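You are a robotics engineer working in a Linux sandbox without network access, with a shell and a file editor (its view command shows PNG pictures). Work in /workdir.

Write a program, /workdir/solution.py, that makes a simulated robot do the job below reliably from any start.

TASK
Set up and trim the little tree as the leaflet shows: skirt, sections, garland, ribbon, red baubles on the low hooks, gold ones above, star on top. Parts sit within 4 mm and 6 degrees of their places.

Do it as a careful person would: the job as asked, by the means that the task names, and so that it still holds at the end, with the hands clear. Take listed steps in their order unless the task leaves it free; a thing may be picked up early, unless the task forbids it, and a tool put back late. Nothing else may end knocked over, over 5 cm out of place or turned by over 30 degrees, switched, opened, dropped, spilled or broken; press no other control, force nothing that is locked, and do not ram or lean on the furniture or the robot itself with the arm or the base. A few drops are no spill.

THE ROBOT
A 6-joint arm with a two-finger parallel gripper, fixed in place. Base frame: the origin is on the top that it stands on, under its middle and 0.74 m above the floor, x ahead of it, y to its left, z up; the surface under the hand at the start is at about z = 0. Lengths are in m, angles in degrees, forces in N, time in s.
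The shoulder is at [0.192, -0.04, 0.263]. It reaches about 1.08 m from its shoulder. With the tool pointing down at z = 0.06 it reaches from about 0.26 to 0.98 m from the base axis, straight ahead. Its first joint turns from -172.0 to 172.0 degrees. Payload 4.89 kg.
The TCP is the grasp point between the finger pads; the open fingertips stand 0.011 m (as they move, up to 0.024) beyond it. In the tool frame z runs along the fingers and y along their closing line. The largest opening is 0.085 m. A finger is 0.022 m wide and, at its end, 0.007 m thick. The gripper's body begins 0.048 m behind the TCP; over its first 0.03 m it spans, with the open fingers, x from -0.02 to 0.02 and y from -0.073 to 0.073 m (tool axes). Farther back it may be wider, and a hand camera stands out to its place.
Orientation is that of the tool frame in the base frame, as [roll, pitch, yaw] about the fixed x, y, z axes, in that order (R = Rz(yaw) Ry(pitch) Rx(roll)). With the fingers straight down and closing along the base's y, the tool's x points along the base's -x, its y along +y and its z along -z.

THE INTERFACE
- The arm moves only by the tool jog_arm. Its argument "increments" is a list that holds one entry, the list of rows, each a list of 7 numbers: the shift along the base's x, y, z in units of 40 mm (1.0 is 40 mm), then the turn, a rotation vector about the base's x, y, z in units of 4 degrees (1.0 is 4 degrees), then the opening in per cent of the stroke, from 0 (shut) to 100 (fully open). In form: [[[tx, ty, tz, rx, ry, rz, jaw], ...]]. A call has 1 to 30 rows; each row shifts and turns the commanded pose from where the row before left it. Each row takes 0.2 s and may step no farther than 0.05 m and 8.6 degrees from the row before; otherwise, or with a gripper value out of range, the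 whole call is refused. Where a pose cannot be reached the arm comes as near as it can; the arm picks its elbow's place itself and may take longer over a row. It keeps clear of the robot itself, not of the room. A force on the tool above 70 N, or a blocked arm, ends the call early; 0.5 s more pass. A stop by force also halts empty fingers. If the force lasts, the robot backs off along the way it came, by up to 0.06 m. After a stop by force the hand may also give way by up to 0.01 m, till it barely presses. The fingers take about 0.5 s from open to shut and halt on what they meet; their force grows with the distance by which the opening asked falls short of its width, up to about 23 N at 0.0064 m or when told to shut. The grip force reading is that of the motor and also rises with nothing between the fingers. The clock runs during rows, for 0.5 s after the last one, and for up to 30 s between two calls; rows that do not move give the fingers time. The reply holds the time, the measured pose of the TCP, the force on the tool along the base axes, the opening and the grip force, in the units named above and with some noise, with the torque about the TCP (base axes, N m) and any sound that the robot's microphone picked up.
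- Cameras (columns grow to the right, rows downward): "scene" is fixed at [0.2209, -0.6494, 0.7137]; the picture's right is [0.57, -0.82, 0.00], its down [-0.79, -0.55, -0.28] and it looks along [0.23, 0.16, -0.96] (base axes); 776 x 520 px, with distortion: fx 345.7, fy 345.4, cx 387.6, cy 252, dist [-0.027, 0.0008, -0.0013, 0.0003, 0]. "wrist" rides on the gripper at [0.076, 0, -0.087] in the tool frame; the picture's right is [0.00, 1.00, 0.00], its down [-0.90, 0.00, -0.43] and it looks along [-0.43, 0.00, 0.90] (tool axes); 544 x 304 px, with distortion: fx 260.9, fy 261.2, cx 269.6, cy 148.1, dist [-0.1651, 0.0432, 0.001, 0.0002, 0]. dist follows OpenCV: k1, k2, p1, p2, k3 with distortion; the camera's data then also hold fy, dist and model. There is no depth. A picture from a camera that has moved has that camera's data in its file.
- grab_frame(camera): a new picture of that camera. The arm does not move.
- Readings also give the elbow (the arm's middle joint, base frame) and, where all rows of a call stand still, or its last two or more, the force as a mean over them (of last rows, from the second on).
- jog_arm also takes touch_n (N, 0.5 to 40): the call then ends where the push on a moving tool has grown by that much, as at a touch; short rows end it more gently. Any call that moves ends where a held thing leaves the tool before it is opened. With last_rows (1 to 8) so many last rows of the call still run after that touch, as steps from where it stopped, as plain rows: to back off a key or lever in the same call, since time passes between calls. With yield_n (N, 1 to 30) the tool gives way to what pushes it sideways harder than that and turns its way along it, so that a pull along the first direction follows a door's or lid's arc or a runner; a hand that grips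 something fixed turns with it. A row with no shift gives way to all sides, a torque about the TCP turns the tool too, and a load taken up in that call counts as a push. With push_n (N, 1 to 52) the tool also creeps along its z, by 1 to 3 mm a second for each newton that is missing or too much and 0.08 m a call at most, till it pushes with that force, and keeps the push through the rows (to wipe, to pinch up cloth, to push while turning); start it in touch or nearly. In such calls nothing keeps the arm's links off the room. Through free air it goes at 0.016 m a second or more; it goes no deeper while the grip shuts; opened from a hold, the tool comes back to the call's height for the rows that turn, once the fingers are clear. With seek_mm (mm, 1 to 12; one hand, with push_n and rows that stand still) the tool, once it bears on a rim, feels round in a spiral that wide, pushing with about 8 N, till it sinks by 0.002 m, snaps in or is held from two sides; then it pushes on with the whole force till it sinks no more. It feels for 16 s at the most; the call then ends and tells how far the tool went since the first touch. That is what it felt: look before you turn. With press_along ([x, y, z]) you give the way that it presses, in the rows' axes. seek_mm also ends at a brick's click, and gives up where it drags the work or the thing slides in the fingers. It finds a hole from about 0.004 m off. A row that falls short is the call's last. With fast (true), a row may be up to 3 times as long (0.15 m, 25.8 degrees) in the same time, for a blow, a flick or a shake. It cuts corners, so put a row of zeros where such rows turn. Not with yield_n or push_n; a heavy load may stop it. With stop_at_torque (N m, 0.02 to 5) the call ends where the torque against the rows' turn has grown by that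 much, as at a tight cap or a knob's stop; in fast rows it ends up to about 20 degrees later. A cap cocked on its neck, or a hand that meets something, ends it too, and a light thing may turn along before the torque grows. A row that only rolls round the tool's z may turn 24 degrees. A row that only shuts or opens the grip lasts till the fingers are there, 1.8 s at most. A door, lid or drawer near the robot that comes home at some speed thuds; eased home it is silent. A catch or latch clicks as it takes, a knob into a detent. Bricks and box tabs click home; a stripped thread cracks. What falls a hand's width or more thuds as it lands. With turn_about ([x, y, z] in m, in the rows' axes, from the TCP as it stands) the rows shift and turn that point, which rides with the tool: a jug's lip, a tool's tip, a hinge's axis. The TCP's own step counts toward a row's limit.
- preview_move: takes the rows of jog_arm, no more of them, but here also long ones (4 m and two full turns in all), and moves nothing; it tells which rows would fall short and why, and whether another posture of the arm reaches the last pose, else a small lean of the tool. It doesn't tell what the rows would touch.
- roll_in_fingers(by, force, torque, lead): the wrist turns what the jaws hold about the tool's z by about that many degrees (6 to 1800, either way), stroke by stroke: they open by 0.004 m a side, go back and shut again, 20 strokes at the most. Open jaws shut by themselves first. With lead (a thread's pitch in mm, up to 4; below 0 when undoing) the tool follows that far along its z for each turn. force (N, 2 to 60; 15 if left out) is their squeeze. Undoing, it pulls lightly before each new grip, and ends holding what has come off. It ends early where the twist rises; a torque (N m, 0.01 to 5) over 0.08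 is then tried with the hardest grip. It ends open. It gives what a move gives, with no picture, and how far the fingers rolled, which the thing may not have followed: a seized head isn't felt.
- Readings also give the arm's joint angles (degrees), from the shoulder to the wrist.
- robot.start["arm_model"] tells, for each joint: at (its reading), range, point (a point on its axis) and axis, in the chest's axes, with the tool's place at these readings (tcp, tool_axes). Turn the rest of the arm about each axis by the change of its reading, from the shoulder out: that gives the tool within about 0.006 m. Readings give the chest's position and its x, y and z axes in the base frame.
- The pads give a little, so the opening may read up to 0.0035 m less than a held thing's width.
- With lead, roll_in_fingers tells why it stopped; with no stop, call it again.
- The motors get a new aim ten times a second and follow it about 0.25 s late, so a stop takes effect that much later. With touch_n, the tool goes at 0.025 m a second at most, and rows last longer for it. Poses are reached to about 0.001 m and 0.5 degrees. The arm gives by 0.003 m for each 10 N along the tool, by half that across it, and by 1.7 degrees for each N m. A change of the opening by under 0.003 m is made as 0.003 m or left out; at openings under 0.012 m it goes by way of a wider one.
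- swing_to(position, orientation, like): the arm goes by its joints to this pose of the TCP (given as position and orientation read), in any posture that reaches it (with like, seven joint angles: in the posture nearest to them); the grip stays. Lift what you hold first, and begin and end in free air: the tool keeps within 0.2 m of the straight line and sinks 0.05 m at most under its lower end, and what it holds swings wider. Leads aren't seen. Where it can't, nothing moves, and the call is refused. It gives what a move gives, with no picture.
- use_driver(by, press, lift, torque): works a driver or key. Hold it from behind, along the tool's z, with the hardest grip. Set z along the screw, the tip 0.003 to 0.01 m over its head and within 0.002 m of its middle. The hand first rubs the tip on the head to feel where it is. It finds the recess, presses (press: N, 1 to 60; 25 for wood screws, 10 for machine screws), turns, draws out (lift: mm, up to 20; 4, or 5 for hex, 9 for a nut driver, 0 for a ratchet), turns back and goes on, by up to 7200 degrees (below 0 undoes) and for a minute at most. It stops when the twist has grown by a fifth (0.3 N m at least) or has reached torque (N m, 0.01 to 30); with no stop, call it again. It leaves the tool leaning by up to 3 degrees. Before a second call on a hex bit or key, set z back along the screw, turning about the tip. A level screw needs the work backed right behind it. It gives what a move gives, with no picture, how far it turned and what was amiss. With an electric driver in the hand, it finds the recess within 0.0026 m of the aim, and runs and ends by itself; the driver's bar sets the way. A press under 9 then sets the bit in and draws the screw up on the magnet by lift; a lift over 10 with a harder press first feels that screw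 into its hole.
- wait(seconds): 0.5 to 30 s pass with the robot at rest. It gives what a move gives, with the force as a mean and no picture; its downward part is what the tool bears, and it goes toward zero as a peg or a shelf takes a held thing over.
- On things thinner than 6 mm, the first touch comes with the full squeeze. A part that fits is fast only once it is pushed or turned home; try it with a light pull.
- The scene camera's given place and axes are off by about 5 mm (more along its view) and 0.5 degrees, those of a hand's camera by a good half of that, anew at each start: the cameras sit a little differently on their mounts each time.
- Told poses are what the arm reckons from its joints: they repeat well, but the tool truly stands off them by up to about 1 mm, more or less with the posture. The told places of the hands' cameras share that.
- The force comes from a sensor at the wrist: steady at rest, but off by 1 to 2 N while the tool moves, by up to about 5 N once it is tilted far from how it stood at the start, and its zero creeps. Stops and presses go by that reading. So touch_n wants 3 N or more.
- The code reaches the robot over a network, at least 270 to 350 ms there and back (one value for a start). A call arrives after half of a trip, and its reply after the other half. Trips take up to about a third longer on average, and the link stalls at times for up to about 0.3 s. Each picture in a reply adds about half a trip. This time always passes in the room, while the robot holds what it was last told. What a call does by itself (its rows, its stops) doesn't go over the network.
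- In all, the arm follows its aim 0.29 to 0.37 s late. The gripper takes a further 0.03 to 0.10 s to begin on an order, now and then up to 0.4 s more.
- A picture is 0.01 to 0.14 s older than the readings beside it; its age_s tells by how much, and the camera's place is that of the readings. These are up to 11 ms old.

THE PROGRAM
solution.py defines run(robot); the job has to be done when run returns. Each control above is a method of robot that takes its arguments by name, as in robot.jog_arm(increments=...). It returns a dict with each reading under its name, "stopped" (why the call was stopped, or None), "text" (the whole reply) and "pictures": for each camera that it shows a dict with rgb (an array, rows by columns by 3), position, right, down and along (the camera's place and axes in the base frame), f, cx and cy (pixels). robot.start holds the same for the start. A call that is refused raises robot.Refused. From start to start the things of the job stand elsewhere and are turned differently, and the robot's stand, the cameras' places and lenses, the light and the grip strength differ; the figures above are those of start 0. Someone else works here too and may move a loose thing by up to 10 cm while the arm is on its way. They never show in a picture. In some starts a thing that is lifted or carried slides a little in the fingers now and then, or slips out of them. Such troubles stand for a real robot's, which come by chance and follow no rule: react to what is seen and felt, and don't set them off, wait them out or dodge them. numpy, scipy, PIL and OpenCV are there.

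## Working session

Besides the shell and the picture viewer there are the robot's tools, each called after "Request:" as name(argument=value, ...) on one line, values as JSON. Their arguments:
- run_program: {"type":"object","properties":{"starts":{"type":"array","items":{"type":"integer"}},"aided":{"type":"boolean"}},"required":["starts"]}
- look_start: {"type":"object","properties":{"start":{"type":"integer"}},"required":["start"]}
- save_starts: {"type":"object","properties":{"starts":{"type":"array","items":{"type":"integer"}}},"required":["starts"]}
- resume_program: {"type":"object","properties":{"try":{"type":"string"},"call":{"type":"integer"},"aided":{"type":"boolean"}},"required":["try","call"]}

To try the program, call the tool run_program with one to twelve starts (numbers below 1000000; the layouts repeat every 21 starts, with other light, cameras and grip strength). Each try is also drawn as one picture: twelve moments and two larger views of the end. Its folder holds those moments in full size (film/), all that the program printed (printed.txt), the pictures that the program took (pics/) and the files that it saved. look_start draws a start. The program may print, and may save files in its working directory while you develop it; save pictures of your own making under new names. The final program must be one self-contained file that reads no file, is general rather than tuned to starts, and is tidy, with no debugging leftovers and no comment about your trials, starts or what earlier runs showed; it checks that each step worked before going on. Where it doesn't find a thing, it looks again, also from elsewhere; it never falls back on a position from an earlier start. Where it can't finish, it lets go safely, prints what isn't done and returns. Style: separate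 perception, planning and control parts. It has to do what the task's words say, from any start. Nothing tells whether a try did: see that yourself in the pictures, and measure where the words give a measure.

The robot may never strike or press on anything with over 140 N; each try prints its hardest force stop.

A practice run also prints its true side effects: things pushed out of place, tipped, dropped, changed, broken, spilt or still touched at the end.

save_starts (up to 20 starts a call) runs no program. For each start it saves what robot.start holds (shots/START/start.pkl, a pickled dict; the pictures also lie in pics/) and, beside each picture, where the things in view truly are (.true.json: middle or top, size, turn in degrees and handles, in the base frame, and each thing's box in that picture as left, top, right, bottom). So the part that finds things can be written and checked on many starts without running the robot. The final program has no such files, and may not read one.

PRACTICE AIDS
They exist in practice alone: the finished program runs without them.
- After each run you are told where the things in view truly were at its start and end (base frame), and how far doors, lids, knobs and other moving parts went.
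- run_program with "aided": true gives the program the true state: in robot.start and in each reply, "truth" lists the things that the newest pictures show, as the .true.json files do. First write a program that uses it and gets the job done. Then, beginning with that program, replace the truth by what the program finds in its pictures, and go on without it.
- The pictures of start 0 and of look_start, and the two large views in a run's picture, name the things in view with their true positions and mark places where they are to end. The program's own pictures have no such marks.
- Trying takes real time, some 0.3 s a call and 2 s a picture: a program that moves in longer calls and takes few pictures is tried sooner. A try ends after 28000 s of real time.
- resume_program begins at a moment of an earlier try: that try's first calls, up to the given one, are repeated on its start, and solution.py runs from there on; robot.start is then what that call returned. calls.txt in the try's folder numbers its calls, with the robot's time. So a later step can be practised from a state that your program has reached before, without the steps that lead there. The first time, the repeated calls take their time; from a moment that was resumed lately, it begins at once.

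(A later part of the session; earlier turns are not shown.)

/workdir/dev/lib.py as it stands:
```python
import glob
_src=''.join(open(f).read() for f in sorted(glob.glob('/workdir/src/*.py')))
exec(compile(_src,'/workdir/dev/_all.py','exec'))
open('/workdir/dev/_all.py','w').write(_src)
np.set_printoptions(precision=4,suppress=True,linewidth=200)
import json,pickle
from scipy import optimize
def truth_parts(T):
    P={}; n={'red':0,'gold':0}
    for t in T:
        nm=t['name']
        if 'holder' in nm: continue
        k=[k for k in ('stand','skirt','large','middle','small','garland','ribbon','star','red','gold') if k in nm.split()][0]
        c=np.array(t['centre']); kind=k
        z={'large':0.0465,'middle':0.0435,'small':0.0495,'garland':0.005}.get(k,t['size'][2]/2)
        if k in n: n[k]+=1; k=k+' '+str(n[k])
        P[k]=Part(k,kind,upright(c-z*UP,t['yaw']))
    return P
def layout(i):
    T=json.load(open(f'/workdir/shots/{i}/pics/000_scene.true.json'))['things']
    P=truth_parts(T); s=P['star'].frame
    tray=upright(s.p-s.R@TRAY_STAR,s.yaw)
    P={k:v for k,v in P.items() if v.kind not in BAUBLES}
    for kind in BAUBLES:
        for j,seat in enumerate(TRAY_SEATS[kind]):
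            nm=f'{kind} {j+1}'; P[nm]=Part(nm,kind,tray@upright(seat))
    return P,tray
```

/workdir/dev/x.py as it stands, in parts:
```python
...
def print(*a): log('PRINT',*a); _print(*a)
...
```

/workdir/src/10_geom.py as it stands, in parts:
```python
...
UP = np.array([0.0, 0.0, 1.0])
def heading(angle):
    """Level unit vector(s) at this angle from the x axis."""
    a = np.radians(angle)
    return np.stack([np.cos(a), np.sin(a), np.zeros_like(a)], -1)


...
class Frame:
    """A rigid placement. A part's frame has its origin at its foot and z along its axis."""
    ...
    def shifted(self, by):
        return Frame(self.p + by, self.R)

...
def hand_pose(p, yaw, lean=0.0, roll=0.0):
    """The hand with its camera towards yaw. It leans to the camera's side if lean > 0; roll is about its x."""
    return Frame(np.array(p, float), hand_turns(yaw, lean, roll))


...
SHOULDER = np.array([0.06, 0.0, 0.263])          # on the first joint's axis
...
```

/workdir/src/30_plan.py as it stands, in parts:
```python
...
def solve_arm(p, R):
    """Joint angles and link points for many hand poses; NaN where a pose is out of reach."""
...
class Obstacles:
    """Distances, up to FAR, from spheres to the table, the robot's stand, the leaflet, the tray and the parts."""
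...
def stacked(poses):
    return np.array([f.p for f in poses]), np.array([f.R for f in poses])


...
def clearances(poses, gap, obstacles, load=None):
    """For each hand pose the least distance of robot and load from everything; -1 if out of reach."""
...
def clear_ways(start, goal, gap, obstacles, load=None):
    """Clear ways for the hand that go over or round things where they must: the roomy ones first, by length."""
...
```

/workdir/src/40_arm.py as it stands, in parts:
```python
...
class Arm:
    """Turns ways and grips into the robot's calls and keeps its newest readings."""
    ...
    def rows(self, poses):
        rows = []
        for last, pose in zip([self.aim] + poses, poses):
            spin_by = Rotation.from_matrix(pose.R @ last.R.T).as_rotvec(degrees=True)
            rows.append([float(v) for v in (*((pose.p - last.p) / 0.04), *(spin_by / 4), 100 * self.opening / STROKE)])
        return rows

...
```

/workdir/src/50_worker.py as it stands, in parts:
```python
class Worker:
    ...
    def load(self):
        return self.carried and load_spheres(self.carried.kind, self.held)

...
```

```bash
cd /workdir && cat runs/019_start0/log.txt | cut -c1-200 | tail -50; cat runs/019_start0/printed.txt | tail; ls runs/019_start0 | head -50; cat dev/pl.py dev/tr.py dev/sheet.py
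```

```text
     fix garland OK 0.88/235 [ 0.2027 -0.6357  0.    ] yaw -0.0 tilt 0.0 err -1 0 0 y-0 tilt 0/0 
     fix ribbon OK 0.45/200 [ 0.3009 -0.0589  0.    ] yaw 0.0 tilt 0.0 err -1 1 0 y0 tilt 0/0 
     fix tray OK 0.61/476 [ 0.1934 -0.3545  0.    ] yaw 110.1 tilt 0.0  
== skirt t 57.8 cpu 21
  # p010_skirt_stack_locate t 69.5 hand [ 0.408 -0.627  0.186] [-120.  -20.    0.]
     fix skirt OK 0.81/120 [ 0.3866 -0.6649 -0.    ] yaw 0.0 tilt 0.0 err -1 0 -0 y0 tilt 0/0 
   grip skirt [90. 15.  0.] world [90. 15. -0.]
  # p011_skirt_bring_to_tree_take t 77.2 hand [ 0.386 -0.647  0.097] [90. 15. -0.]
     fix skirt OK 0.71/114 [ 0.3868 -0.6646 -0.    ] yaw 0.0 tilt 0.0 err -1 0 -0 y0 tilt 0/0 
     jog {'touch_n': 5} t 83.4 [0.3876, -0.6589, 0.0537] left [-0.8  0.3  0.5] F [1.2, 1.2, 1.0] gap 0.0572 None
  # p012_skirt_take_gauge t 87.5 hand [ 0.387 -0.659  0.074] [90. 15.  0.]
     fix skirt OK 0.58/93 [ 0.3867 -0.6644  0.0197] yaw -0.3 tilt 0.3 err -1 1 -0 y-0 tilt 0/0 change [-0.4  0.4  0.3] [ 0.4 -0.3 -0.2]
     jog {} t 90.5 [0.3709, -0.6001, 0.1722] left [ -1.6 110.  -12.3] F [0.6, 0.7, -0.2] gap 0.0 stopped in row 6: the held thing left the tool; the commanded pose is 
PRINT Trouble: the skirt slipped out of the fingers.
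     jog {'touch_n': 10} t 93.0 [0.3717, -0.5898, 0.2105] left [-0.2  0.4  0.2] F [0.1, 0.0, 0.2] gap 0.0 None
== skirt t 93.0 cpu 22
  # p013_skirt_stack_locate t 95.9 hand [ 0.371 -0.65   0.186] [ 90. -20.   0.]
     fix skirt OK 0.76/101 [ 0.3767 -0.6322 -0.    ] yaw 0.0 tilt 0.0 err -1 -0 -0 y0 tilt 0/0 
  # p014_skirt_stack_locate t 100.1 hand [ 0.376 -0.677  0.185] [ 90. -20.  -0.]
     fix skirt OK 0.76/106 [ 0.3771 -0.632  -0.    ] yaw 0.0 tilt 0.0 err -1 0 -0 y0 tilt 0/0 
   grip skirt [75. 15. -0.] world [75. 15. -0.]
  # p015_skirt_bring_to_tree_take t 104.8 hand [ 0.382 -0.615  0.098] [75. 15. -0.]
     fix skirt OK 0.74/114 [ 0.3769 -0.632  -0.    ] yaw 0.0 tilt 0.0 err -1 0 -0 y0 tilt 0/0 
     jog {'touch_n': 5} t 111.0 [0.3791, -0.6257, 0.0535] left [-0.7 -0.5  0.7] F [0.5, 0.0, 0.1] gap 0.0576 None
  # p016_skirt_take_gauge t 114.7 hand [ 0.379 -0.625  0.074] [75. 15.  0.]
     fix skirt OK 0.62/91 [ 0.3766 -0.6316  0.0198] yaw -0.3 tilt 0.4 err -0 0 -0 y-0 tilt 0/0 change [-0.5 -0.6  0.4] [ 0.1 -0.2 -0.2]
     jog {} t 117.9 [0.3612, -0.5651, 0.1775] left [  9.7  75.4 -17.7] F [0.7, 0.1, 0.3] gap 0.0 stopped in row 6: the held thing left the tool; the commanded pose is 
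PRINT Trouble: the skirt slipped out of the fingers.
     jog {'touch_n': 10} t 120.4 [0.364, -0.5554, 0.2159] left [0.6 0.3 0.2] F [0.7, 0.8, 0.2] gap 0.0 None
== skirt t 120.4 cpu 24
  # p017_skirt_stack_locate t 123.3 hand [ 0.348 -0.614  0.186] [ 75. -20.   0.]
     fix skirt OK 0.70/82 [ 0.3762 -0.6309  0.    ] yaw -0.0 tilt 0.0 err -1 0 -4 y-0 tilt 0/3 
  # p018_skirt_stack_locate t 126.3 hand [ 0.365 -0.674  0.186] [ 75. -20.   0.]
     fix skirt OK 0.63/106 [ 0.376  -0.6299  0.    ] yaw 0.0 tilt 0.0 err -1 1 -4 y0 tilt 0/3 
   grip skirt [90. 15.  0.] world [90. 15.  0.]
  # p019_skirt_bring_to_tree_take t 131.0 hand [ 0.376 -0.612  0.098] [90. 15. -0.]
     fix skirt !!NO 0.37/115 [ 0.3759 -0.6308  0.    ] yaw 0.0 tilt 0.0 err -1 0 -4 y0 tilt 0/3 
PRINT Trouble: the skirt is not where it was.
     jog {'touch_n': 10} t 134.2 [0.3766, -0.6026, 0.1366] left [-0.9  0.9 -0.1] F [0.6, 0.3, 0.7] gap 0.0576 None
== skirt t 134.2 cpu 25
  # p020_skirt_stack_locate t 137.1 hand [ 0.375 -0.675  0.186] [ 90. -20.   0.]
     fix skirt OK 0.67/120 [ 0.3759 -0.6297  0.    ] yaw 0.0 tilt 0.0 err -1 1 -4 y0 tilt 0/3 
   grip skirt [90. 15.  0.] world [90. 15. -0.]
  # p021_skirt_bring_to_tree_take t 141.6 hand [ 0.376 -0.612  0.097] [90. 15.  0.]
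     fix skirt !!NO 0.37/113 [ 0.3758 -0.6308  0.    ] yaw 0.0 tilt 0.0 err -1 0 -4 y0 tilt 0/3 
PRINT Trouble: the skirt is not where it was.
     jog {'touch_n': 10} t 144.6 [0.3764, -0.6012, 0.1354] left [-0.1 -0.4 -0.1] F [0.4, 0.0, -0.3] gap 0.0576 None
PRINT Giving up: the skirt is not where it was.
FINAL bauble tilts []
END t 144.6 cpu 26
Trouble: the skirt slipped out of the fingers.
Trouble: the skirt slipped out of the fingers.
Trouble: the skirt is not where it was.
Trouble: the skirt is not where it was.
Giving up: the skirt is not where it was.
calls.txt
film
film.png
log.txt
p001_survey_survey_overview.pkl
p002_survey_survey_overview.pkl
p003_survey_survey_overview.pkl
p004_survey_build_survey.pkl
p005_survey_build_survey.pkl
p006_survey_build_survey.pkl
p007_survey_build_survey.pkl
p008_survey_build_survey.pkl
p009_survey_build_survey.pkl
p010_skirt_stack_locate.pkl
p011_skirt_bring_to_tree_take.pkl
p012_skirt_take_gauge.pkl
p013_skirt_stack_locate.pkl
p014_skirt_stack_locate.pkl
p015_skirt_bring_to_tree_take.pkl
p016_skirt_take_gauge.pkl
p017_skirt_stack_locate.pkl
p018_skirt_stack_locate.pkl
p019_skirt_bring_to_tree_take.pkl
p020_skirt_stack_locate.pkl
p021_skirt_bring_to_tree_take.pkl
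pics
printed.txt
solution.py
exec(open('/workdir/dev/lib.py').read())
import sys,time
sys.path.insert(0,'/workdir/dev')
import sheet as _sh
RUNS=['011_start1','013_start0','013_start4','013_start13','013_start14']
def files(run,pat): return sorted(glob.glob(f'/workdir/runs/{run}/p*{pat}*.pkl'))
def mkview(f,cam):
    d=pickle.load(open(f,'rb'))
    hand=Frame(np.array(d['tcp']),Rotation.from_euler('xyz',d['ori'],degrees=True).as_matrix())
    v=View(d,hand,d['gap'],cam); v.name=f.split('/')[-1][:-4]; v.gap=d['gap']
    v.parts={n:Part(n,k,None if p is None else Frame(p,R),fitted=ft) for n,(k,p,R,ft) in d.get('parts',{}).items()}
    v.held=None if d.get('held') is None else Frame(*d['held'])
    v.truth=d.get('truth') or []
    return v
def draw(v,items,scale=2,mask=False,gamma=0.8):
    im=(255*(v.data['rgb'][:,:,::-1]/255.)**gamma).astype(np.uint8)
    if mask: im[np.isnan(v.cues[0])]=im[np.isnan(v.cues[0])]//2+np.array([100,0,100],np.uint8)
    im=cv2.resize(im,None,fx=scale,fy=scale,interpolation=cv2.INTER_CUBIC)
    for o,f in items:
        g=v.eye.inverse()@f; _,px,_=v.contour(o,g.p,g.R)
        for u in px:
            if np.all(np.abs(u)<2000): cv2.circle(im,tuple(int(round(c*16)) for c in (u+0.5)*scale-0.5),14,(255,255,0),-1,cv2.LINE_AA,4)
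    cv2.putText(im,v.name,(4,14),0,0.5,(255,0,255),1)
    return im
def show(ims,cols=3,out='/workdir/view/a.png'): _sh.sheet(ims,out,cols,1.0)
MOUNTS=pickle.load(open('/workdir/dev/mounts.pkl','rb'))
_cams={}
def camera(run):
    if run not in _cams:
        c=_cams[run]=Camera(nudge(MOUNTS[run][0])); mkview(files(run,'002')[0],c)
    return _cams[run]
def views(run,*pats): return [mkview(f,camera(run)) for p in pats for f in files(run,p)]
def rectify(v,frame,ex,ey,o,xr,yr,res=0.0004,gamma=0.7,grid=0.02,zf=None):
    xs=np.arange(xr[0],xr[1],res); ys=np.arange(yr[1],yr[0],-res)
    X=np.asarray(o)+xs[None,:,None]*np.asarray(ex)+ys[:,None,None]*np.asarray(ey)
    if zf: X[...,2]=zf(np.hypot(X[...,0],X[...,1]))
    uv=v.pixels((v.eye.inverse()@frame)(X)).astype(np.float32)
    im=cv2.remap(v.data['rgb'][:,:,::-1].copy(),uv[...,0],uv[...,1],cv2.INTER_CUBIC)
    im=(255*(im/255.)**gamma).astype(np.uint8); ov=im.copy()
    for x in np.arange(np.ceil(xr[0]/grid)*grid,xr[1],grid):
        c=int(round((x-xr[0])/res)); cv2.line(ov,(c,0),(c,im.shape[0]),(255,255,0),1)
        for i in (im,ov): cv2.putText(i,f'{x*1000:.0f}',(c+2,12),0,0.35,(255,0,0),1)
    for y in np.arange(np.ceil(yr[0]/grid)*grid,yr[1],grid):
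        r=int(round((yr[1]-y)/res)); cv2.line(ov,(0,r),(im.shape[1],r),(255,255,0),1)
        for i in (im,ov): cv2.putText(i,f'{y*1000:.0f}',(2,r-2),0,0.35,(0,0,255),1)
    return cv2.addWeighted(im,0.75,ov,0.25,0)
def load(f):
    d=pickle.load(open(f,'rb')); v=mkview(f,Camera(Frame(*d['mount']),d['white'])); v.carried=d['carried']; v.tray=d['tray'] and Frame(*d['tray']); v.run=f.split('/')[-2]; return v
def loads(runs,pat): return [load(f) for f in sorted(glob.glob(f'/workdir/runs/{runs}/p*{pat}.pkl'))]
ZC={'large':0.0465,'middle':0.0435,'small':0.0495,'garland':0.005,'red':0.028,'gold':0.028,'skirt':0.022,'ribbon':0.009,'star':0.039,'stand':0.047}
def true_of(v,kind,near=None):
    T=[t for t in v.truth if kind in t['name'].split()]
    if near is not None: T.sort(key=lambda t:np.linalg.norm(t['centre']-near))
    if not T: return None,None
    return upright(np.array(T[0]['centre'])-ZC[kind]*UP,T[0]['yaw']),T[0]
# truth history: prints changes of every thing between pictures
import pickle,glob,sys,numpy as np
for run in sys.argv[1:]:
    last={}
    for f in sorted(glob.glob(run+'/p*.pkl')):
        d=pickle.load(open(f,'rb')); out=[]
        for t in d['truth']:
            n=t['name']
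            if 'bauble' in n and 'holder' not in n: continue
            if d['carried'] and d['carried'].split()[0] in n: last.pop(n,None); continue
            v=np.array([*t['centre'],t['yaw'],t.get('tilt',0)]); o=last.get(n); last[n]=v
            if o is not None and (np.abs(v-o)[:3].max()>0.0015 or abs((v[3]-o[3]+180)%360-180)>1.5): out.append('%s %s y%+.0f t%.0f'%(n.split()[0][:6],np.round(1000*(v-o)[:3]).astype(int),v[3]-o[3],v[4]))
        if out: print(run[-8:],f.split('/')[-1][:-4],np.round(d['ori']),'; '.join(out))
import sys, pickle, cv2, numpy as np, glob
def load(f):
    return pickle.load(open(f,'rb'))['rgb'][:,:,::-1].copy() if f.endswith('pkl') else cv2.imread(f)
def sheet(files, out, cols=2, scale=1.5, flip=False, gamma=1.0, crop=None):
    ims=[]
    for f in files:
        im=load(f) if isinstance(f,str) else f
        if crop: im=im[crop[1]:crop[3],crop[0]:crop[2]]
        if flip: im=im[::-1,::-1]
        im=(255*(im/255.)**gamma).astype(np.uint8)
        im=cv2.resize(im,None,fx=scale,fy=scale,interpolation=cv2.INTER_CUBIC)
        if isinstance(f,str): cv2.putText(im,f.split('/')[-1][:-4],(4,14),0,0.5,(255,255,0),1)
        ims.append(im)
    h=max(i.shape[0] for i in ims); w=max(i.shape[1] for i in ims)
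    ims=[cv2.copyMakeBorder(i,0,h-i.shape[0],0,w-i.shape[1],0) for i in ims]
    while len(ims)%cols: ims.append(ims[0]*0)
    cv2.imwrite(out,np.vstack([np.hstack(ims[k:k+cols]) for k in range(0,len(ims),cols)]))
if __name__=='__main__':
    import argparse
    ap=argparse.ArgumentParser(); ap.add_argument('files',nargs='+'); ap.add_argument('-o',default='view/a.png'); ap.add_argument('-c',type=int,default=2); ap.add_argument('-s',type=float,default=1.5); ap.add_argument('-f',action='store_true'); ap.add_argument('-g',type=float,default=1.0); ap.add_argument('--crop',type=int,nargs=4)
    a=ap.parse_args(); sheet(a.files,a.o,a.c,a.s,a.f,a.g,a.crop)
```

```bash
cd /workdir && python3 dev/sheet.py runs/019_start0/p01{0,2,6,7,8,9}*.pkl -c 3 -s 1.0 && python3 dev/tr.py runs/019_start0; cat runs/019_start0/calls.txt | sed -n 40,75p | cut -c1-200
```

```text
40 87.5 s jog_arm
41 87.8 s grab_frame
42 88.6 s preview_move
43 90.5 s jog_arm
44 93.0 s jog_arm
45 93.4 s preview_move
46 95.9 s jog_arm
47 96.2 s grab_frame
48 96.9 s preview_move
49 98.7 s jog_arm
50 100.1 s wait
51 100.5 s grab_frame
52 101.7 s preview_move
53 102.1 s preview_move
54 104.8 s jog_arm
55 105.2 s grab_frame
56 107.3 s jog_arm
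57 111.0 s jog_arm
58 112.6 s jog_arm
59 114.7 s jog_arm
60 115.0 s grab_frame
61 115.8 s preview_move
62 117.9 s jog_arm
63 120.4 s jog_arm
64 120.8 s preview_move
65 123.3 s jog_arm
66 123.7 s grab_frame
67 124.4 s preview_move
68 126.3 s jog_arm
69 126.7 s grab_frame
70 127.8 s preview_move
71 128.2 s preview_move
72 131.0 s jog_arm
73 131.3 s grab_frame
74 134.2 s jog_arm
75 134.6 s preview_move
```

View /workdir/view/a.png

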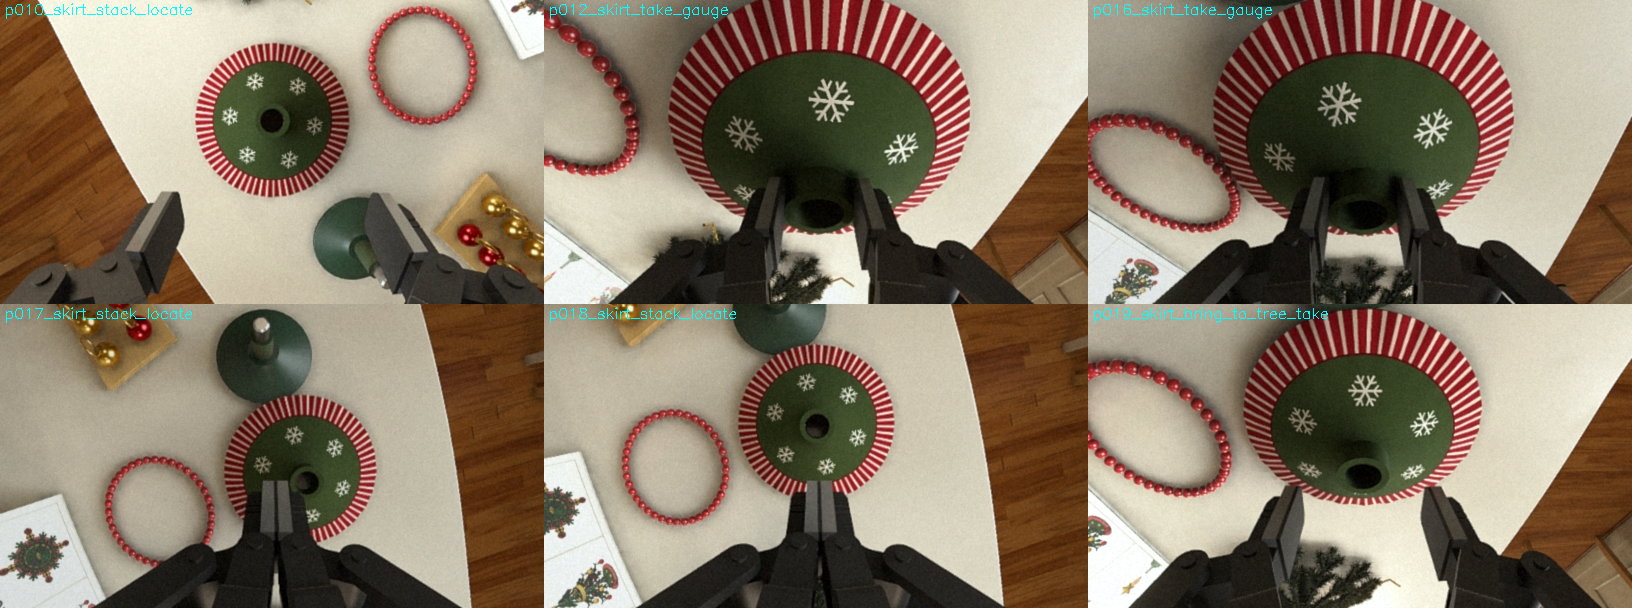

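```bash
cd /workdir && grep -n -B12 -A6 "missed the middle" runs/019_start9/log.txt | cut -c1-200; echo ......; sed -n '/== red/,$p' runs/019_start9/log.txt | grep -v "preview refused" | cut -c1-200 | tail -75
```

```text
68-     jog {'touch_n': 4} t 211.2 [0.2353, -0.5181, 0.1341] left [-0.4  0.1  0.7] F [0.5, -0.9, 0.1] gap 0.0112 None
69-  # p024_garland_do_step_lay_ring t 218.3 hand [ 0.27  -0.453  0.296] [-60. -20.  -0.]
70-     fix large OK 0.75/36 [ 0.2939 -0.4912  0.0705] yaw 10.1 tilt 0.0 err 1 -0 0 y0 tilt 0/0 
71-     fix garland OK 0.75/86 [ 0.2942 -0.4913  0.1046] yaw 10.0 tilt 0.1 err 2 -0 1 y0 tilt 0/0 
72-== middle section t 218.3 cpu 28
73-  # p025_middle_stack_locate t 222.4 hand [ 0.376 -0.241  0.187] [-45. -20.  -0.]
74-     fix middle OK 0.81/37 [ 0.4066 -0.2724  0.    ] yaw 86.3 tilt 0.0 err 2 -0 -0 y0 tilt 0/0 
75-   grip middle section [75. -0.  0.] world [161.   0.  -0.]
76-  # p026_middle_bring_to_tree_take t 232.5 hand [ 0.406 -0.272  0.12 ] [161.   0.   0.]
77-     fix middle OK 0.80/41 [ 0.406  -0.2721  0.    ] yaw 86.3 tilt 0.0 err 1 -0 -0 y0 tilt 0/0 
78-     jog {'touch_n': 5} t 238.9 [0.4055, -0.2724, 0.0731] left [0.5 0.3 1. ] F [0.1, 0.0, 0.9] gap 0.0432 None
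79-     jog {} t 240.1 [0.406, -0.273, 0.0746] left [-0.   0.9 -0.5] F [-0.4, 0.1, 2.4] gap 0.024 stopped in row 1: the force on the tool passed its limit at 70 N (the 
80:PRINT Trouble: the fingers missed the middle section.
81-     jog {'touch_n': 10} t 244.1 [0.4053, -0.2733, 0.1139] left [0.8 0.1 0.6] F [-0.3, -0.4, 0.4] gap 0.0432 None
82-== middle section t 244.1 cpu 29
83-  # p027_middle_stack_locate t 246.7 hand [ 0.449 -0.283  0.187] [165. -20.   0.]
84-     fix middle OK 0.81/48 [ 0.4066 -0.2733  0.    ] yaw 86.3 tilt 0.0 err 2 1 -0 y0 tilt 0/0 
85-   grip middle section [75. -0.  0.] world [161.  -0.  -0.]
86-  # p028_middle_bring_to_tree_take t 250.8 hand [ 0.407 -0.274  0.119] [161.   0.  -0.]
......
     fix red OK 0.71/65 [ 0.2063 -0.3139  0.0055] yaw 96.0 tilt 1.2 err 1 0 -0 y0 tilt 1/0 
     jog {'touch_n': 5} t 408.6 [0.2148, -0.3131, 0.0375] left [-0.5  0.   0.5] F [2.5, -2.3, 0.2] gap 0.0344 None
  # p045_red_take_gauge t 412.4 hand [ 0.229 -0.312  0.068] [ 6. 34.  0.]
     fix red OK 0.76/47 [ 0.219  -0.3123  0.0357] yaw 95.9 tilt 2.2 err 1 0 -0 y-0 tilt 2/1 change [0.2 1.6 0.5] [ 0.2 -1.3  0. ]
PRINT Trouble: there is no way to carry the red bauble 2.
     jog {'touch_n': 10} t 415.7 [0.2512, -0.3096, 0.1001] left [-0.2  0.2  0.5] F [2.4, -1.5, -0.8] gap 0.028 None
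  # p046_red_bring_gauge t 418.6 hand [ 0.216 -0.312  0.068] [ 5. 34. -2.]
     fix red OK 0.74/48 [ 0.2063 -0.3137  0.0356] yaw 95.8 tilt 1.4 err -0 -0 -0 y-0 tilt 1/1 change [0.  0.3 0.1] [ 0.3  0.2 -0. ]
     jog {'touch_n': 8} t 424.8 [0.2153, -0.3124, 0.0375] left [ 0.4 -0.1 -2.1] F [2.2, -2.0, 1.2] gap 0.028 stopped in row 22: the force on the tool changed by as much as was ask
== red t 429.0 cpu 37
  # p047_red_hang_look_at_hook t 434.7 hand [ 0.271 -0.365  0.195] [100.   5.  -0.]
     fix large OK 0.55/24 [ 0.2923 -0.4914  0.0705] yaw 9.2 tilt 0.0 err -1 -0 -0 y-1 tilt 0/0 
  # p048_red_hang_locate t 438.4 hand [ 0.19  -0.314  0.152] [105. -20.   0.]
     fix tray OK 0.71/142 [ 0.179  -0.2705  0.    ] yaw 96.3 tilt 0.0  
   grip red bauble 2 [-90.  33.  -0.] world [ 6. 33. -0.]
  # p049_red_hang_take t 445.9 hand [ 0.239 -0.31   0.076] [ 6. 33. -0.]
     fix red OK 0.74/65 [ 0.2073 -0.3134  0.0055] yaw 96.5 tilt 1.8 err 2 -0 -0 y-0 tilt 2/4 
     jog {'touch_n': 5} t 452.3 [0.2142, -0.3123, 0.0387] left [-0.3 -1.1 -0.4] F [2.1, -1.1, 0.1] gap 0.0344 None
  # p050_red_take_gauge t 456.1 hand [ 0.227 -0.312  0.068] [ 8. 32.  2.]
     fix red OK 0.74/43 [ 0.2189 -0.3105  0.0365] yaw 96.7 tilt 7.6 err 1 -0 0 y1 tilt 8/9 change [1.4 1.5 0.7] [-0.1 -5.9 -0. ]
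PRINT Trouble: there is no way to carry the red bauble 2.
     jog {'touch_n': 10} t 459.6 [0.2477, -0.3099, 0.1033] left [ 0.4 -0.5 -0.7] F [2.5, -0.7, -0.9] gap 0.028 None
  # p051_red_bring_gauge t 462.0 hand [ 0.216 -0.312  0.067] [ 3. 32. -5.]
     fix red OK 0.73/43 [ 0.208  -0.3137  0.0354] yaw 95.7 tilt 2.7 err -0 -0 0 y-0 tilt 3/4 change [ 0.1 -0.1  0.2] [-1.3  0.4 -0.3]
     jog {'touch_n': 8} t 468.3 [0.2155, -0.312, 0.0378] left [ 0.4  0.5 -2.6] F [1.7, -1.7, 1.0] gap 0.028 stopped in row 22: the force on the tool changed by as much as was ask
== red t 472.6 cpu 39
  # p052_red_hang_look_at_hook t 478.0 hand [ 0.272 -0.365  0.195] [99.  5.  0.]
     fix large OK 0.52/24 [ 0.2906 -0.4916  0.0705] yaw 8.4 tilt 0.0 err -2 -1 -0 y-2 tilt 0/0 
  # p053_red_hang_locate t 481.6 hand [ 0.191 -0.313  0.153] [105. -20.  -0.]
     fix tray OK 0.71/144 [ 0.1793 -0.2705  0.    ] yaw 96.5 tilt 0.0  
   grip red bauble 2 [-90.  33.  -0.] world [ 6. 33. -0.]
  # p054_red_hang_take t 489.2 hand [ 0.24  -0.31   0.076] [ 7. 33.  0.]
     fix red OK 0.76/65 [ 0.2079 -0.3137  0.0058] yaw 96.8 tilt 3.1 err 2 0 -0 y-0 tilt 3/7 
     jog {'touch_n': 5} t 495.6 [0.213, -0.3129, 0.0375] left [0.4 0.2 1.2] F [2.7, -0.7, 0.9] gap 0.0344 None
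  # p055_red_take_gauge t 500.8 hand [ 0.226 -0.311  0.069] [ 6. 30. -0.]
     fix red OK 0.75/48 [ 0.2195 -0.3113  0.0372] yaw 96.7 tilt 4.8 err 0 0 0 y-0 tilt 5/7 change [0.3 0.4 1.1] [-1.8 -0.7  0.1]
  # p056_red_bring_gauge t 506.6 hand [ 0.267 -0.332  0.072] [98. 35. -1.]
     fix red OK 0.51/45 [ 0.2686 -0.3431  0.0403] yaw -170.4 tilt 3.2 err 1 -1 0 y2 tilt 3/2 change [-0.1  2.1  0.1] [ 2.7 -1.7  1.2]
  # p057_red_do_step_hang t 515.5 hand [ 0.266 -0.341  0.094] [96. 32. -3.]
     hung 0.60 [-1.2  0.7  0.1] lat 2.7 err 2 -2 -1 y1 tilt 3/2
     fix red OK 0.60/65 [ 0.2749 -0.3732  0.0223] yaw -171.7 tilt 2.7 err 2 -2 -1 y1 tilt 3/2 
== red t 515.5 cpu 42
  # p058_red_hang_look_at_hook t 522.4 hand [ 0.164 -0.51   0.195] [-171.    5.    0.]
     fix large OK 0.49/24 [ 0.2899 -0.4889  0.0705] yaw 11.3 tilt 0.0 err -3 2 -0 y1 tilt 0/0 
  # p059_red_hang_locate t 526.9 hand [ 0.222 -0.259  0.152] [-165.  -20.   -0.]
     fix tray OK 0.63/169 [ 0.1794 -0.2706  0.    ] yaw 96.5 tilt 0.0  
   grip red bauble 1 [-90. -26.  -0.] world [  7. -26.  -0.]
PRINT Trouble: the hand was held up on its way.
     jog {'touch_n': 10} t 544.1 [0.1892, -0.3609, 0.0855] left [-0.3  0.  37.9] F [-1.6, 0.3, -1.3] gap 0.0344 None
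== red t 544.1 cpu 45
  # p060_red_hang_look_at_hook t 552.0 hand [ 0.415 -0.464  0.194] [11.  5.  0.]
     fix large OK 0.61/24 [ 0.2902 -0.4896  0.0704] yaw 9.1 tilt 0.0 err -3 1 -0 y-1 tilt 0/0 
  # p061_red_hang_locate t 557.8 hand [ 0.138 -0.259  0.153] [-15. -20.   0.]
     fix tray OK 0.67/165 [ 0.1793 -0.2705  0.    ] yaw 96.5 tilt 0.0  
   grip red bauble 3 [-90.  41.  -0.] world [ 6. 41.  0.]
  # p062_red_hang_take t 563.0 hand [ 0.241 -0.263  0.072] [ 7. 41.  0.]
     fix red OK 0.78/65 [ 0.2016 -0.2679  0.0055] yaw 96.5 tilt 1.1 err 1 0 -1 y1 tilt 1/0 
     jog {'touch_n': 5} t 569.4 [0.211, -0.265, 0.0363] left [ 0.9 -1.6  0.4] F [3.4, -1.8, -0.4] gap 0.0344 None
  # p063_red_take_gauge t 574.6 hand [ 0.228 -0.263  0.064] [ 7. 42.  0.]
     fix red OK 0.76/46 [ 0.216  -0.2635  0.0337] yaw 96.3 tilt 4.0 err 0 -0 -0 y0 tilt 4/3 change [1.  1.4 0.7] [ 1.2 -3.4 -0.3]
  # p064_red_bring_gauge t 579.4 hand [ 0.451 -0.463  0.071] [ 7. 40. -4.]
     fix red OK 0.69/46 [ 0.439  -0.4662  0.0406] yaw 99.3 tilt 2.0 err -0 -0 -0 y0 tilt 2/2 change [0.  1.4 0.1] [ 1.6 -0.1  0. ]
  # p065_red_do_step_hang t 588.1 hand [ 0.446 -0.461  0.09 ] [ 6. 38. -4.]
     hung 0.65 [-0.5  0.8 -0.8] lat -0.3 err -3 -1 -2 y0 tilt 0/1
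     fix red OK 0.65/65 [ 0.4079 -0.4712  0.0213] yaw 99.1 tilt 0.4 err -3 -1 -2 y0 tilt 0/1 
== red t 588.1 cpu 48
  # p066_red_hang_look_at_hook t 600.1 hand [ 0.164 -0.51   0.194] [-171.    5.   -0.]
     fix large OK 0.66/24 [ 0.2897 -0.4878  0.0704] yaw 11.8 tilt 0.0 err -3 3 -0 y2 tilt 0/0 
  # p067_red_hang_locate t 604.7 hand [ 0.222 -0.258  0.152] [-165.  -20.    0.]
     fix tray OK 0.65/169 [ 0.1791 -0.2693  0.    ] yaw 96.7 tilt 0.0  
PRINT Trouble: there is no way to grip the red bauble 1.
     jog {'touch_n': 10} t 613.0 [0.2357, -0.2547, 0.1903] left [-0.6  0.  -0.4] F [0.7, -0.4, 0.3] gap 0.0344 None
PRINT Giving up: there is no way to grip the red bauble 1.
FINAL bauble tilts []
END t 613.0 cpu 51
```

```bash
cd /workdir && sed -n '/== star/,$p' runs/019_start14/log.txt | cut -c1-200 | tail -40; ls runs; grep -l "left the tool" runs/*/log.txt runs/*/printed.txt
```

```text
== star t 712.7 cpu 58
  # p088_star_stack_locate t 720.4 hand [ 0.264 -0.268  0.152] [-120.  -20.    0.]
     fix tray OK 0.77/167 [ 0.2421 -0.3057  0.    ] yaw 88.0 tilt 0.0  
   grip star [180.  15.   0.] world [-92.  15.  -0.]
  # p089_star_bring_to_tree_take t 724.5 hand [ 0.245 -0.228  0.086] [-92.  15.   0.]
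     fix star OK 0.32/46 [ 0.2447 -0.2098  0.01  ] yaw 87.9 tilt 0.0 err 1 0 0 y-0 tilt 0/0 
     jog {'touch_n': 5} t 730.5 [0.2437, -0.2153, 0.0431] left [ 0.7 -0.7 -0.9] F [-0.8, -1.2, 0.0] gap 0.0304 None
  # p090_star_take_gauge t 734.1 hand [ 0.244 -0.216  0.073] [-92.  15.  -0.]
     fix star OK 0.28/34 [ 0.2442 -0.2088  0.0427] yaw 84.0 tilt 1.6 err 1 0 3 y-4 tilt 2/0 change [ 1.4 -0.4  2.1] [ 0.6 -1.9 -3.9]
  # p091_star_bring_gauge t 739.3 hand [ 0.281 -0.516  0.358] [-166.   13.    0.]
     fix star OK 0.19/33 [ 0.2876 -0.5149  0.3292] yaw 9.6 tilt 1.0 err -0 0 4 y-4 tilt 1/2 change [0.2 0.3 1.2] [-0.4 -1.1 -0.5]
     jog {'touch_n': 12} t 748.1 [0.2815, -0.5187, 0.3278] left [ -0.1   1.3 -11.5] F [-0.6, -0.5, 1.1] gap 0.018 stopped in row 19: the force on the tool changed by as much as was ask
     jog {'touch_n': 12} t 757.1 [0.2854, -0.5178, 0.3279] left [  0.    0.4 -11.6] F [-0.4, -0.9, 0.8] gap 0.018 stopped in row 20: the force on the tool changed by as much as was ask
     jog {'touch_n': 12} t 766.1 [0.2839, -0.5141, 0.3281] left [ -0.5   0.1 -11.8] F [-0.4, -0.2, 1.1] gap 0.018 stopped in row 19: the force on the tool changed by as much as was ask
     jog {'touch_n': 12} t 775.0 [0.2797, -0.5146, 0.328] left [ -0.3   0.6 -11.7] F [0.0, 0.0, 0.9] gap 0.018 stopped in row 19: the force on the tool changed by as much as was ask
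     jog {'touch_n': 12} t 784.0 [0.278, -0.5175, 0.3278] left [ -0.6   0.1 -11.5] F [-0.8, -0.5, 1.6] gap 0.018 stopped in row 20: the force on the tool changed by as much as was ask
     jog {'touch_n': 12} t 792.9 [0.2794, -0.5215, 0.3277] left [  0.    0.6 -11.4] F [-0.5, -0.3, 1.4] gap 0.018 stopped in row 19: the force on the tool changed by as much as was ask
     jog {'touch_n': 12} t 802.1 [0.2834, -0.5213, 0.3279] left [  0.    0.4 -11.6] F [-0.8, -0.7, 1.0] gap 0.018 stopped in row 21: the force on the tool changed by as much as was ask
PRINT Trouble: the star does not slide home.
     jog {'touch_n': 10} t 807.7 [0.2776, -0.5216, 0.398] left [-0.2 -0.4  0.1] F [-0.6, 0.2, -0.7] gap 0.018 None
PRINT Giving up: there is no way to carry the star.
FINAL bauble tilts []
END t 807.7 cpu 60
002_start0
003_start0
004_start0
005_start0
006_start1
007_start1
008_start1
009_start1
010_start1
011_start1
012_start1
013_start0
013_start13
013_start14
013_start4
014_start1
015_start0
015_start13
015_start14
015_start19
015_start2
015_start3
016_start13
017_start14
018_start14
019_start0
019_start13
019_start14
019_start9
runs/013_start0/log.txt
runs/013_start14/log.txt
runs/014_start1/log.txt
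runs/015_start2/log.txt
runs/019_start0/log.txt
runs/010_start1/printed.txt
```

```bash
cd /workdir && cat dev/e7.py dev/mk.sh dev/lib.py dev/t_plan.py; awk '$2>525 && $2<546' runs/019_start9/calls.txt | tr '\n' ';'; grep -n "robot.start\|arm_model" -r dev/*.py | head; python3 -c "
import pickle; d=pickle.load(open('/workdir/shots/0/start.pkl','rb')); print(d['arm_model'])"
```

```text
def run(robot):
    arm=Arm(robot); arm.opening=0
    def truth():
        r=robot.grab_frame(camera='scene'); T={k:t for t in r['truth'] for k in ('stand','large','skirt') if k in t['name']}
        return T
    def say(tag):
        T=truth(); print(tag,'%.1f'%(1000*(arm.pose.p[2]-0.1523)),arm.reading['wrist_force'],[(np.round(1000*np.array(T[k]['centre'][:2])).astype(int).tolist(),T[k]['tilt']) for k in ('skirt','large')])
    p=arm.pose; top=p.raised(0.008)
    for off in ([0,0],[0.002,0],[0,-0.002],[-0.003,0],[0,0.004]):
        arm.reckon(); arm.feel(arm.pose.raised(top.p[2]-arm.pose.p[2]),20,0.004); arm.reckon(); T=truth()
        d=np.array(T['skirt']['centre'])-T['large']['centre']; d[2]=0
        arm.move(arm.pose.shifted(d+[*off,0]),0.005); goal=arm.aim.raised(-0.036); say(f'-- {off}')
        for f in (6,12):
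            arm.feel(goal,f); say(f)
            if arm.pose.p[2]<0.156: break
#!/bin/bash
cd /workdir; cat src/*.py "$@" > solution.py; python3 -m py_compile solution.py
import glob
_src=''.join(open(f).read() for f in sorted(glob.glob('/workdir/src/*.py')))
exec(compile(_src,'/workdir/dev/_all.py','exec'))
open('/workdir/dev/_all.py','w').write(_src)
np.set_printoptions(precision=4,suppress=True,linewidth=200)
import json,pickle
from scipy import optimize
def truth_parts(T):
    P={}; n={'red':0,'gold':0}
    for t in T:
        nm=t['name']
        if 'holder' in nm: continue
        k=[k for k in ('stand','skirt','large','middle','small','garland','ribbon','star','red','gold') if k in nm.split()][0]
        c=np.array(t['centre']); kind=k
        z={'large':0.0465,'middle':0.0435,'small':0.0495,'garland':0.005}.get(k,t['size'][2]/2)
        if k in n: n[k]+=1; k=k+' '+str(n[k])
        P[k]=Part(k,kind,upright(c-z*UP,t['yaw']))
    return P
def layout(i):
    T=json.load(open(f'/workdir/shots/{i}/pics/000_scene.true.json'))['things']
    P=truth_parts(T); s=P['star'].frame
    tray=upright(s.p-s.R@TRAY_STAR,s.yaw)
    P={k:v for k,v in P.items() if v.kind not in BAUBLES}
    for kind in BAUBLES:
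        for j,seat in enumerate(TRAY_SEATS[kind]):
            nm=f'{kind} {j+1}'; P[nm]=Part(nm,kind,tray@upright(seat))
    return P,tray
exec(open('/workdir/dev/lib.py').read())
import time,sys
for i in map(int,sys.argv[1:]):
    t=time.time(); P,tray=layout(i); leaf=upright([0.11,-0.76,0])
    C={y:trimming_cost(upright(P['stand'].frame.p*[1,1,0],y),P.values(),tray,leaf) for y in np.arange(0,90,10.)}
    yaw=min(C,key=C.get); tree=upright(P['stand'].frame.p*[1,1,0],yaw)
    out=[f'{i} yaw {yaw} {np.round(list(C.values())).astype(int)}']
    free={'red':[0,1,2,3],'gold':[0,1,2,3]}
    for nm in ['skirt','large','garland','middle','ribbon','small']+['red']*4+['gold']*4+['star']:
        if nm in BAUBLES:
            B=[p for p in P.values() if p.kind==nm and not p.fitted]
            _,p,k=plan_hanging(B,P[TIER[nm]],free[nm],Obstacles([q for q in P.values() if q not in B],tray,leaf))[0]
            free[nm].remove(k); E=hanging_entries(P[TIER[nm]],k); tag=f'{p.name[0]}{p.name[-1]}'
        else: p=P[nm]; E=stacking_entries(p.kind,tree); tag=nm[:3]
        ob=Obstacles([q for q in P.values() if q is not p],tray,leaf)
        r=rank_grips(p,E,ob)
        if r:
            g=r[0]; h=p.frame@g.hand; a=taking_rooms(p,[g],ob)[0,0]; b=rooms([placing_poses(e,g.held) for e in E],g.release,ob).max()
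            ang=hand_angles(g.hand if p.kind in BAUBLES+('star',) else h)
            if p.kind in ('star','ribbon') or min(a,b)<0.0025: out.append(f'{tag} {ang[0]:.0f}/{ang[1]:.0f}/{ang[2]:.0f} {a*1000:.0f},{b*1000:.0f}')
        else: out.append(tag+' NONE')
        p.frame=E[0][-1] if p.kind in BAUBLES else tree@upright(p.shape.seat*UP); p.fitted=True
    print('|'.join(out).replace('/-0 ',' ').replace('/0 ',' '),flush=True)
259 526.9 s jog_arm;260 527.3 s grab_frame;261 528.0 s preview_move;262 528.4 s preview_move;263 528.9 s preview_move;264 530.4 s preview_move;265 530.8 s preview_move;266 531.4 s preview_move;267 533.1 s preview_move;268 540.1 s jog_arm;269 541.3 s jog_arm;270 542.7 s wait;271 544.1 s jog_arm;dev/_all.py:1178:        self.reading = robot.start
dev/a1.py:12:        s.update(robot.start['truth'])
dev/a2.py:10:        s.update(robot.start['truth'])
dev/base.py:13:        s.r = robot; s.last = robot.start
dev/e1.py:3:    print(robot.start.get('truth'))
dev/e2.py:3:    T = robot.start['truth']
dev/e5.py:2:    arm = Arm(robot); print(robot.start['text'])
{'at': [-107.05, -4.78, 0.0, 118.16, 113.39, 90.02, -107.03], 'range': [[-170.0, 170.0], [-95.0, 112.0], [0.0, 0.0], [2.0, 164.0], [-66.0, 273.0], [-170.0, 170.0], [-175.0, 175.0]], 'point': [[0.06, 0.0, 0.0], [0.1919, -0.0405, 0.0], [0.1919, -0.0405, 0.0], [0.0771, 0.0318, 0.4236], [-0.0284, -0.3122, 0.268], [0.093, -0.3494, 0.268], [0.0636, -0.445, 0.168]], 'axis': [[0.0, 0.0, 1.0], [0.956, -0.2932, 0.0], [0.0, 0.0, 0.0], [0.956, -0.2932, 0.0], [-0.956, 0.2932, 0.0], [0.2932, 0.956, -0.0001], [-0.0003, 0.0, -1.0]], 'slides': [False, False, False, False, False, False, False], 'tcp': [0.0636, -0.445, 0.0259], 'tool_axes': [[-1.0, 0.0003, 0.0003], [0.0003, 1.0, 0.0], [-0.0003, 0.0, -1.0]]}
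```

```bash
cd /workdir && cat > dev/e8.py <<'EOF'
def run(robot):
    arm=Arm(robot)
    ob=Obstacles([])
    for p,yaw,lean in (([0.188,-0.362,0.08],7,-26),([0.184,-0.396,0.076],-5,-33),([0.186,-0.358,0.076],7,-41),([0.2,-0.3,0.05],7,-26),([0.3,-0.3,0.05],7,-26)):
        goal=hand_pose(p,yaw,lean)
        print(p,yaw,lean,np.round(solve_arm(*stacked([goal]))[0]),clearances([goal],0.035,ob))
        for way in islice(clear_ways(arm.pose,goal,0.035,ob),2):
            poses = [way[k] for k in np.unique(np.linspace(0, len(way) - 1, 30).round().astype(int))]
            print(robot.preview_move(increments=[arm.rows(poses)])['text'][:700])
EOF
dev/mk.sh dev/e8.py
```

```text
(no output)
```

Request:
resume_program(try="019_start9", call=1)

```text
start 9: the program ran to its end; ended at 6 s after 8 calls; force stops 0; side effects: none; picture: runs/020_start9/film.png
truly, at the start (base frame, m): little tree stand middle [0.292, -0.491, 0.047], turned 113.0 degrees; mini red bauble middle [0.21, -0.36, 0.034], turned 96.0 degrees; mini red bauble middle [0.206, -0.314, 0.034], turned 96.0 degrees; large tree section middle [0.297, -0.923, 0.047], turned 109.0 degrees; mini red bauble middle [0.201, -0.268, 0.034], turned 96.0 degrees; mini red bauble middle [0.196, -0.223, 0.034], turned 96.0 degrees; small tree section middle [0.449, -0.056, 0.05], turned 96.0 degrees; mini gold bauble middle [0.165, -0.365, 0.034], turned 96.0 degrees; mini gold bauble middle [0.16, -0.319, 0.034], turned 96.0 degrees; wired bead garland middle [0.222, -0.662, 0.005], turned 91.0 degrees; mini gold bauble middle [0.155, -0.273, 0.034], turned 96.0 degrees; mini gold bauble middle [0.15, -0.228, 0.034], turned 96.0 degrees; middle tree section middle [0.405, -0.272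, 0.044], turned 86.0 degrees; wired ribbon hoop middle [0.187, -0.064, 0.009], turned 93.0 degrees; star topper middle [0.167, -0.175, 0.049], turned 96.0 degrees; little tree skirt middle [0.431, -0.671, 0.022], turned 89.0 degrees
truly, at the end (base frame, m): little tree stand middle [0.292, -0.491, 0.047], turned 113.0 degrees; mini red bauble middle [0.21, -0.36, 0.034], turned 96.0 degrees; mini red bauble middle [0.206, -0.314, 0.034], turned 96.0 degrees; large tree section middle [0.297, -0.923, 0.047], turned 109.0 degrees; mini red bauble middle [0.201, -0.268, 0.034], turned 96.0 degrees; mini red bauble middle [0.196, -0.223, 0.034], turned 96.0 degrees; small tree section middle [0.449, -0.056, 0.05], turned 96.0 degrees; mini gold bauble middle [0.165, -0.365, 0.034], turned 96.0 degrees; mini gold bauble middle [0.16, -0.319, 0.034], turned 96.0 degrees; wired bead garland middle [0.222, -0.662, 0.005], turned 91.0 degrees; mini gold bauble middle [0.155, -0.273, 0.034], turned 96.0 degrees; mini gold bauble middle [0.15, -0.228, 0.034], turned 96.0 degrees; middle tree section middle [0.405, -0.272, 0.044], turned 86.0 degrees; wired ribbon hoop middle [0.187, -0.064, 0.009], turned 93.0 degrees; star topper middle [0.167, -0.175, 0.049], turned 96.0 degrees; little tree skirt middle [0.431, -0.671, 0.022], turned 89.0 degrees
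[0.188, -0.362, 0.08] 7 -26 [[-107.   13.  143.  145.   66.   63.]] [0.01035695]
would fall short: row 30 (row 30: the arm would meet the robot's body; short by 0.005 m and 0.0 degrees; no clear posture reaches the last pose from here; it does with the tool turned by [13.0, 2.0, 7.0] degrees about the base axes)
would fall short: row 30 (row 30: the arm would meet the robot's body; short by 0.004 m and 1.0 degrees; no clear posture reaches the last pose from here; it does with the tool turned by [13.0, 2.0, 7.0] degrees about the base axes)
[0.184, -0.396, 0.076] -5 -33 [[-111.   18.  143.  150.   59.   71.]] [-0.0002252]
would fall short: row 30 (row 30: the arm would meet the robot's body; short by 0.019 m and 0.0 degrees; no clear posture reaches the last pose from here; it does with the tool turned by [13.0, -1.0, 8.0] degrees about the base axes)
would fall short: row 30 (row 30: the arm would meet the robot's body; short by 0.014 m and 5.0 degrees; no clear posture reaches the last pose from here; it does with the tool turned by [13.0, -1.0, 8.0] degrees about the base axes)
[0.186, -0.358, 0.076] 7 -41 [[-116.   17.  142.  135.   56.   50.]] [-0.0143883]
[0.2, -0.3, 0.05] 7 -26 [[-109.   15.  154.  157.   67.   62.]] [-0.00552154]
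would fall short: row 30 (row 30: the arm would meet the robot's body; short by 0.019 m and 0.0 degrees; no clear posture reaches the last pose from here; it does with the tool turned by [13.0, 2.0, 7.0] degrees about the base axes)
would fall short: row 29, 30 (row 29: the arm would meet the robot's body; short by 0.005 m and 1.0 degrees; no clear posture reaches the last pose from here; it does with the tool turned by [13.0, 2.0, 7.0] degrees about the base axes)
[0.3, -0.3, 0.05] 7 -26 [[-90.  21. 150. 167.  64.  82.]] [0.0250434]
every row is in reach
every row is in reach
```

```bash
cd /workdir && cat > dev/e8.py <<'EOF'
import pickle,re
def run(robot):
    arm=Arm(robot); rng=np.random.default_rng(1); ob=Obstacles([]); out=[]
    while len(out)<900:
        az=rng.uniform(-112,20); r=rng.uniform(0.12,0.36)
        goal=hand_pose(SHOULDER*[1,1,0]+r*heading(az)+rng.choice([rng.uniform(0.02,0.12),rng.uniform(0.02,0.35)])*UP,rng.uniform(-180,180),rng.uniform(-68,68),rng.choice([0,0,0,22,-22]))
        top=goal.shifted(0.2*heading(az+rng.uniform(-30,30))+rng.uniform(0.0,0.15)*UP)
        c=clearances([goal,top],0.035,ob)
        if c[0]>0.015 or c[1]<0.025: continue
        way=next(clear_ways(arm.pose,top,0.035,ob),None)
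        if not way: continue
        poses=[way[k] for k in np.unique(np.linspace(0,len(way)-1,10).round().astype(int))]
        line=[Frame(top.p+(goal.p-top.p)*t,goal.R) for t in np.linspace(0.05,1,20)]
        try: text=robot.preview_move(increments=[arm.rows(poses+line)])['text']
        except robot.Refused: continue
        out.append(([(f.p,f.R) for f in poses+line],text))
    pickle.dump(out,open('prev.pkl','wb'))
EOF
dev/mk.sh dev/e8.py
```

```text
(no output)
```

Request:
resume_program(try="019_start9", call=1)

```text
start 9: the program ran to its end; ended at 433 s after 900 calls; force stops 0; side effects: none; picture: runs/021_start9/film.png
truly, at the start (base frame, m): little tree stand middle [0.292, -0.491, 0.047], turned 113.0 degrees; mini red bauble middle [0.21, -0.36, 0.034], turned 96.0 degrees; mini red bauble middle [0.206, -0.314, 0.034], turned 96.0 degrees; large tree section middle [0.297, -0.923, 0.047], turned 109.0 degrees; mini red bauble middle [0.201, -0.268, 0.034], turned 96.0 degrees; mini red bauble middle [0.196, -0.223, 0.034], turned 96.0 degrees; small tree section middle [0.449, -0.056, 0.05], turned 96.0 degrees; mini gold bauble middle [0.165, -0.365, 0.034], turned 96.0 degrees; mini gold bauble middle [0.16, -0.319, 0.034], turned 96.0 degrees; wired bead garland middle [0.222, -0.662, 0.005], turned 91.0 degrees; mini gold bauble middle [0.155, -0.273, 0.034], turned 96.0 degrees; mini gold bauble middle [0.15, -0.228, 0.034], turned 96.0 degrees; middle tree section middle [0.405, -0.272, 0.044], turned 86.0 degrees; wired ribbon hoop middle [0.187, -0.064, 0.009], turned 93.0 degrees; star topper middle [0.167, -0.175, 0.049], turned 96.0 degrees; little tree skirt middle [0.431, -0.671, 0.022], turned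 89.0 degrees
truly, at the end (base frame, m): little tree stand middle [0.292, -0.491, 0.047], turned 113.0 degrees; mini red bauble middle [0.21, -0.36, 0.034], turned 96.0 degrees; mini red bauble middle [0.206, -0.314, 0.034], turned 96.0 degrees; large tree section middle [0.297, -0.923, 0.047], turned 109.0 degrees; mini red bauble middle [0.201, -0.268, 0.034], turned 96.0 degrees; mini red bauble middle [0.196, -0.223, 0.034], turned 96.0 degrees; small tree section middle [0.449, -0.056, 0.05], turned 96.0 degrees; mini gold bauble middle [0.165, -0.365, 0.034], turned 96.0 degrees; mini gold bauble middle [0.16, -0.319, 0.034], turned 96.0 degrees; wired bead garland middle [0.222, -0.662, 0.005], turned 91.0 degrees; mini gold bauble middle [0.155, -0.273, 0.034], turned 96.0 degrees; mini gold bauble middle [0.15, -0.228, 0.034], turned 96.0 degrees; middle tree section middle [0.405, -0.272, 0.044], turned 86.0 degrees; wired ribbon hoop middle [0.187, -0.064, 0.009], turned 93.0 degrees; star topper middle [0.167, -0.175, 0.049], turned 96.0 degrees; little tree skirt middle [0.431, -0.671, 0.022], turned 89.0 degrees
```

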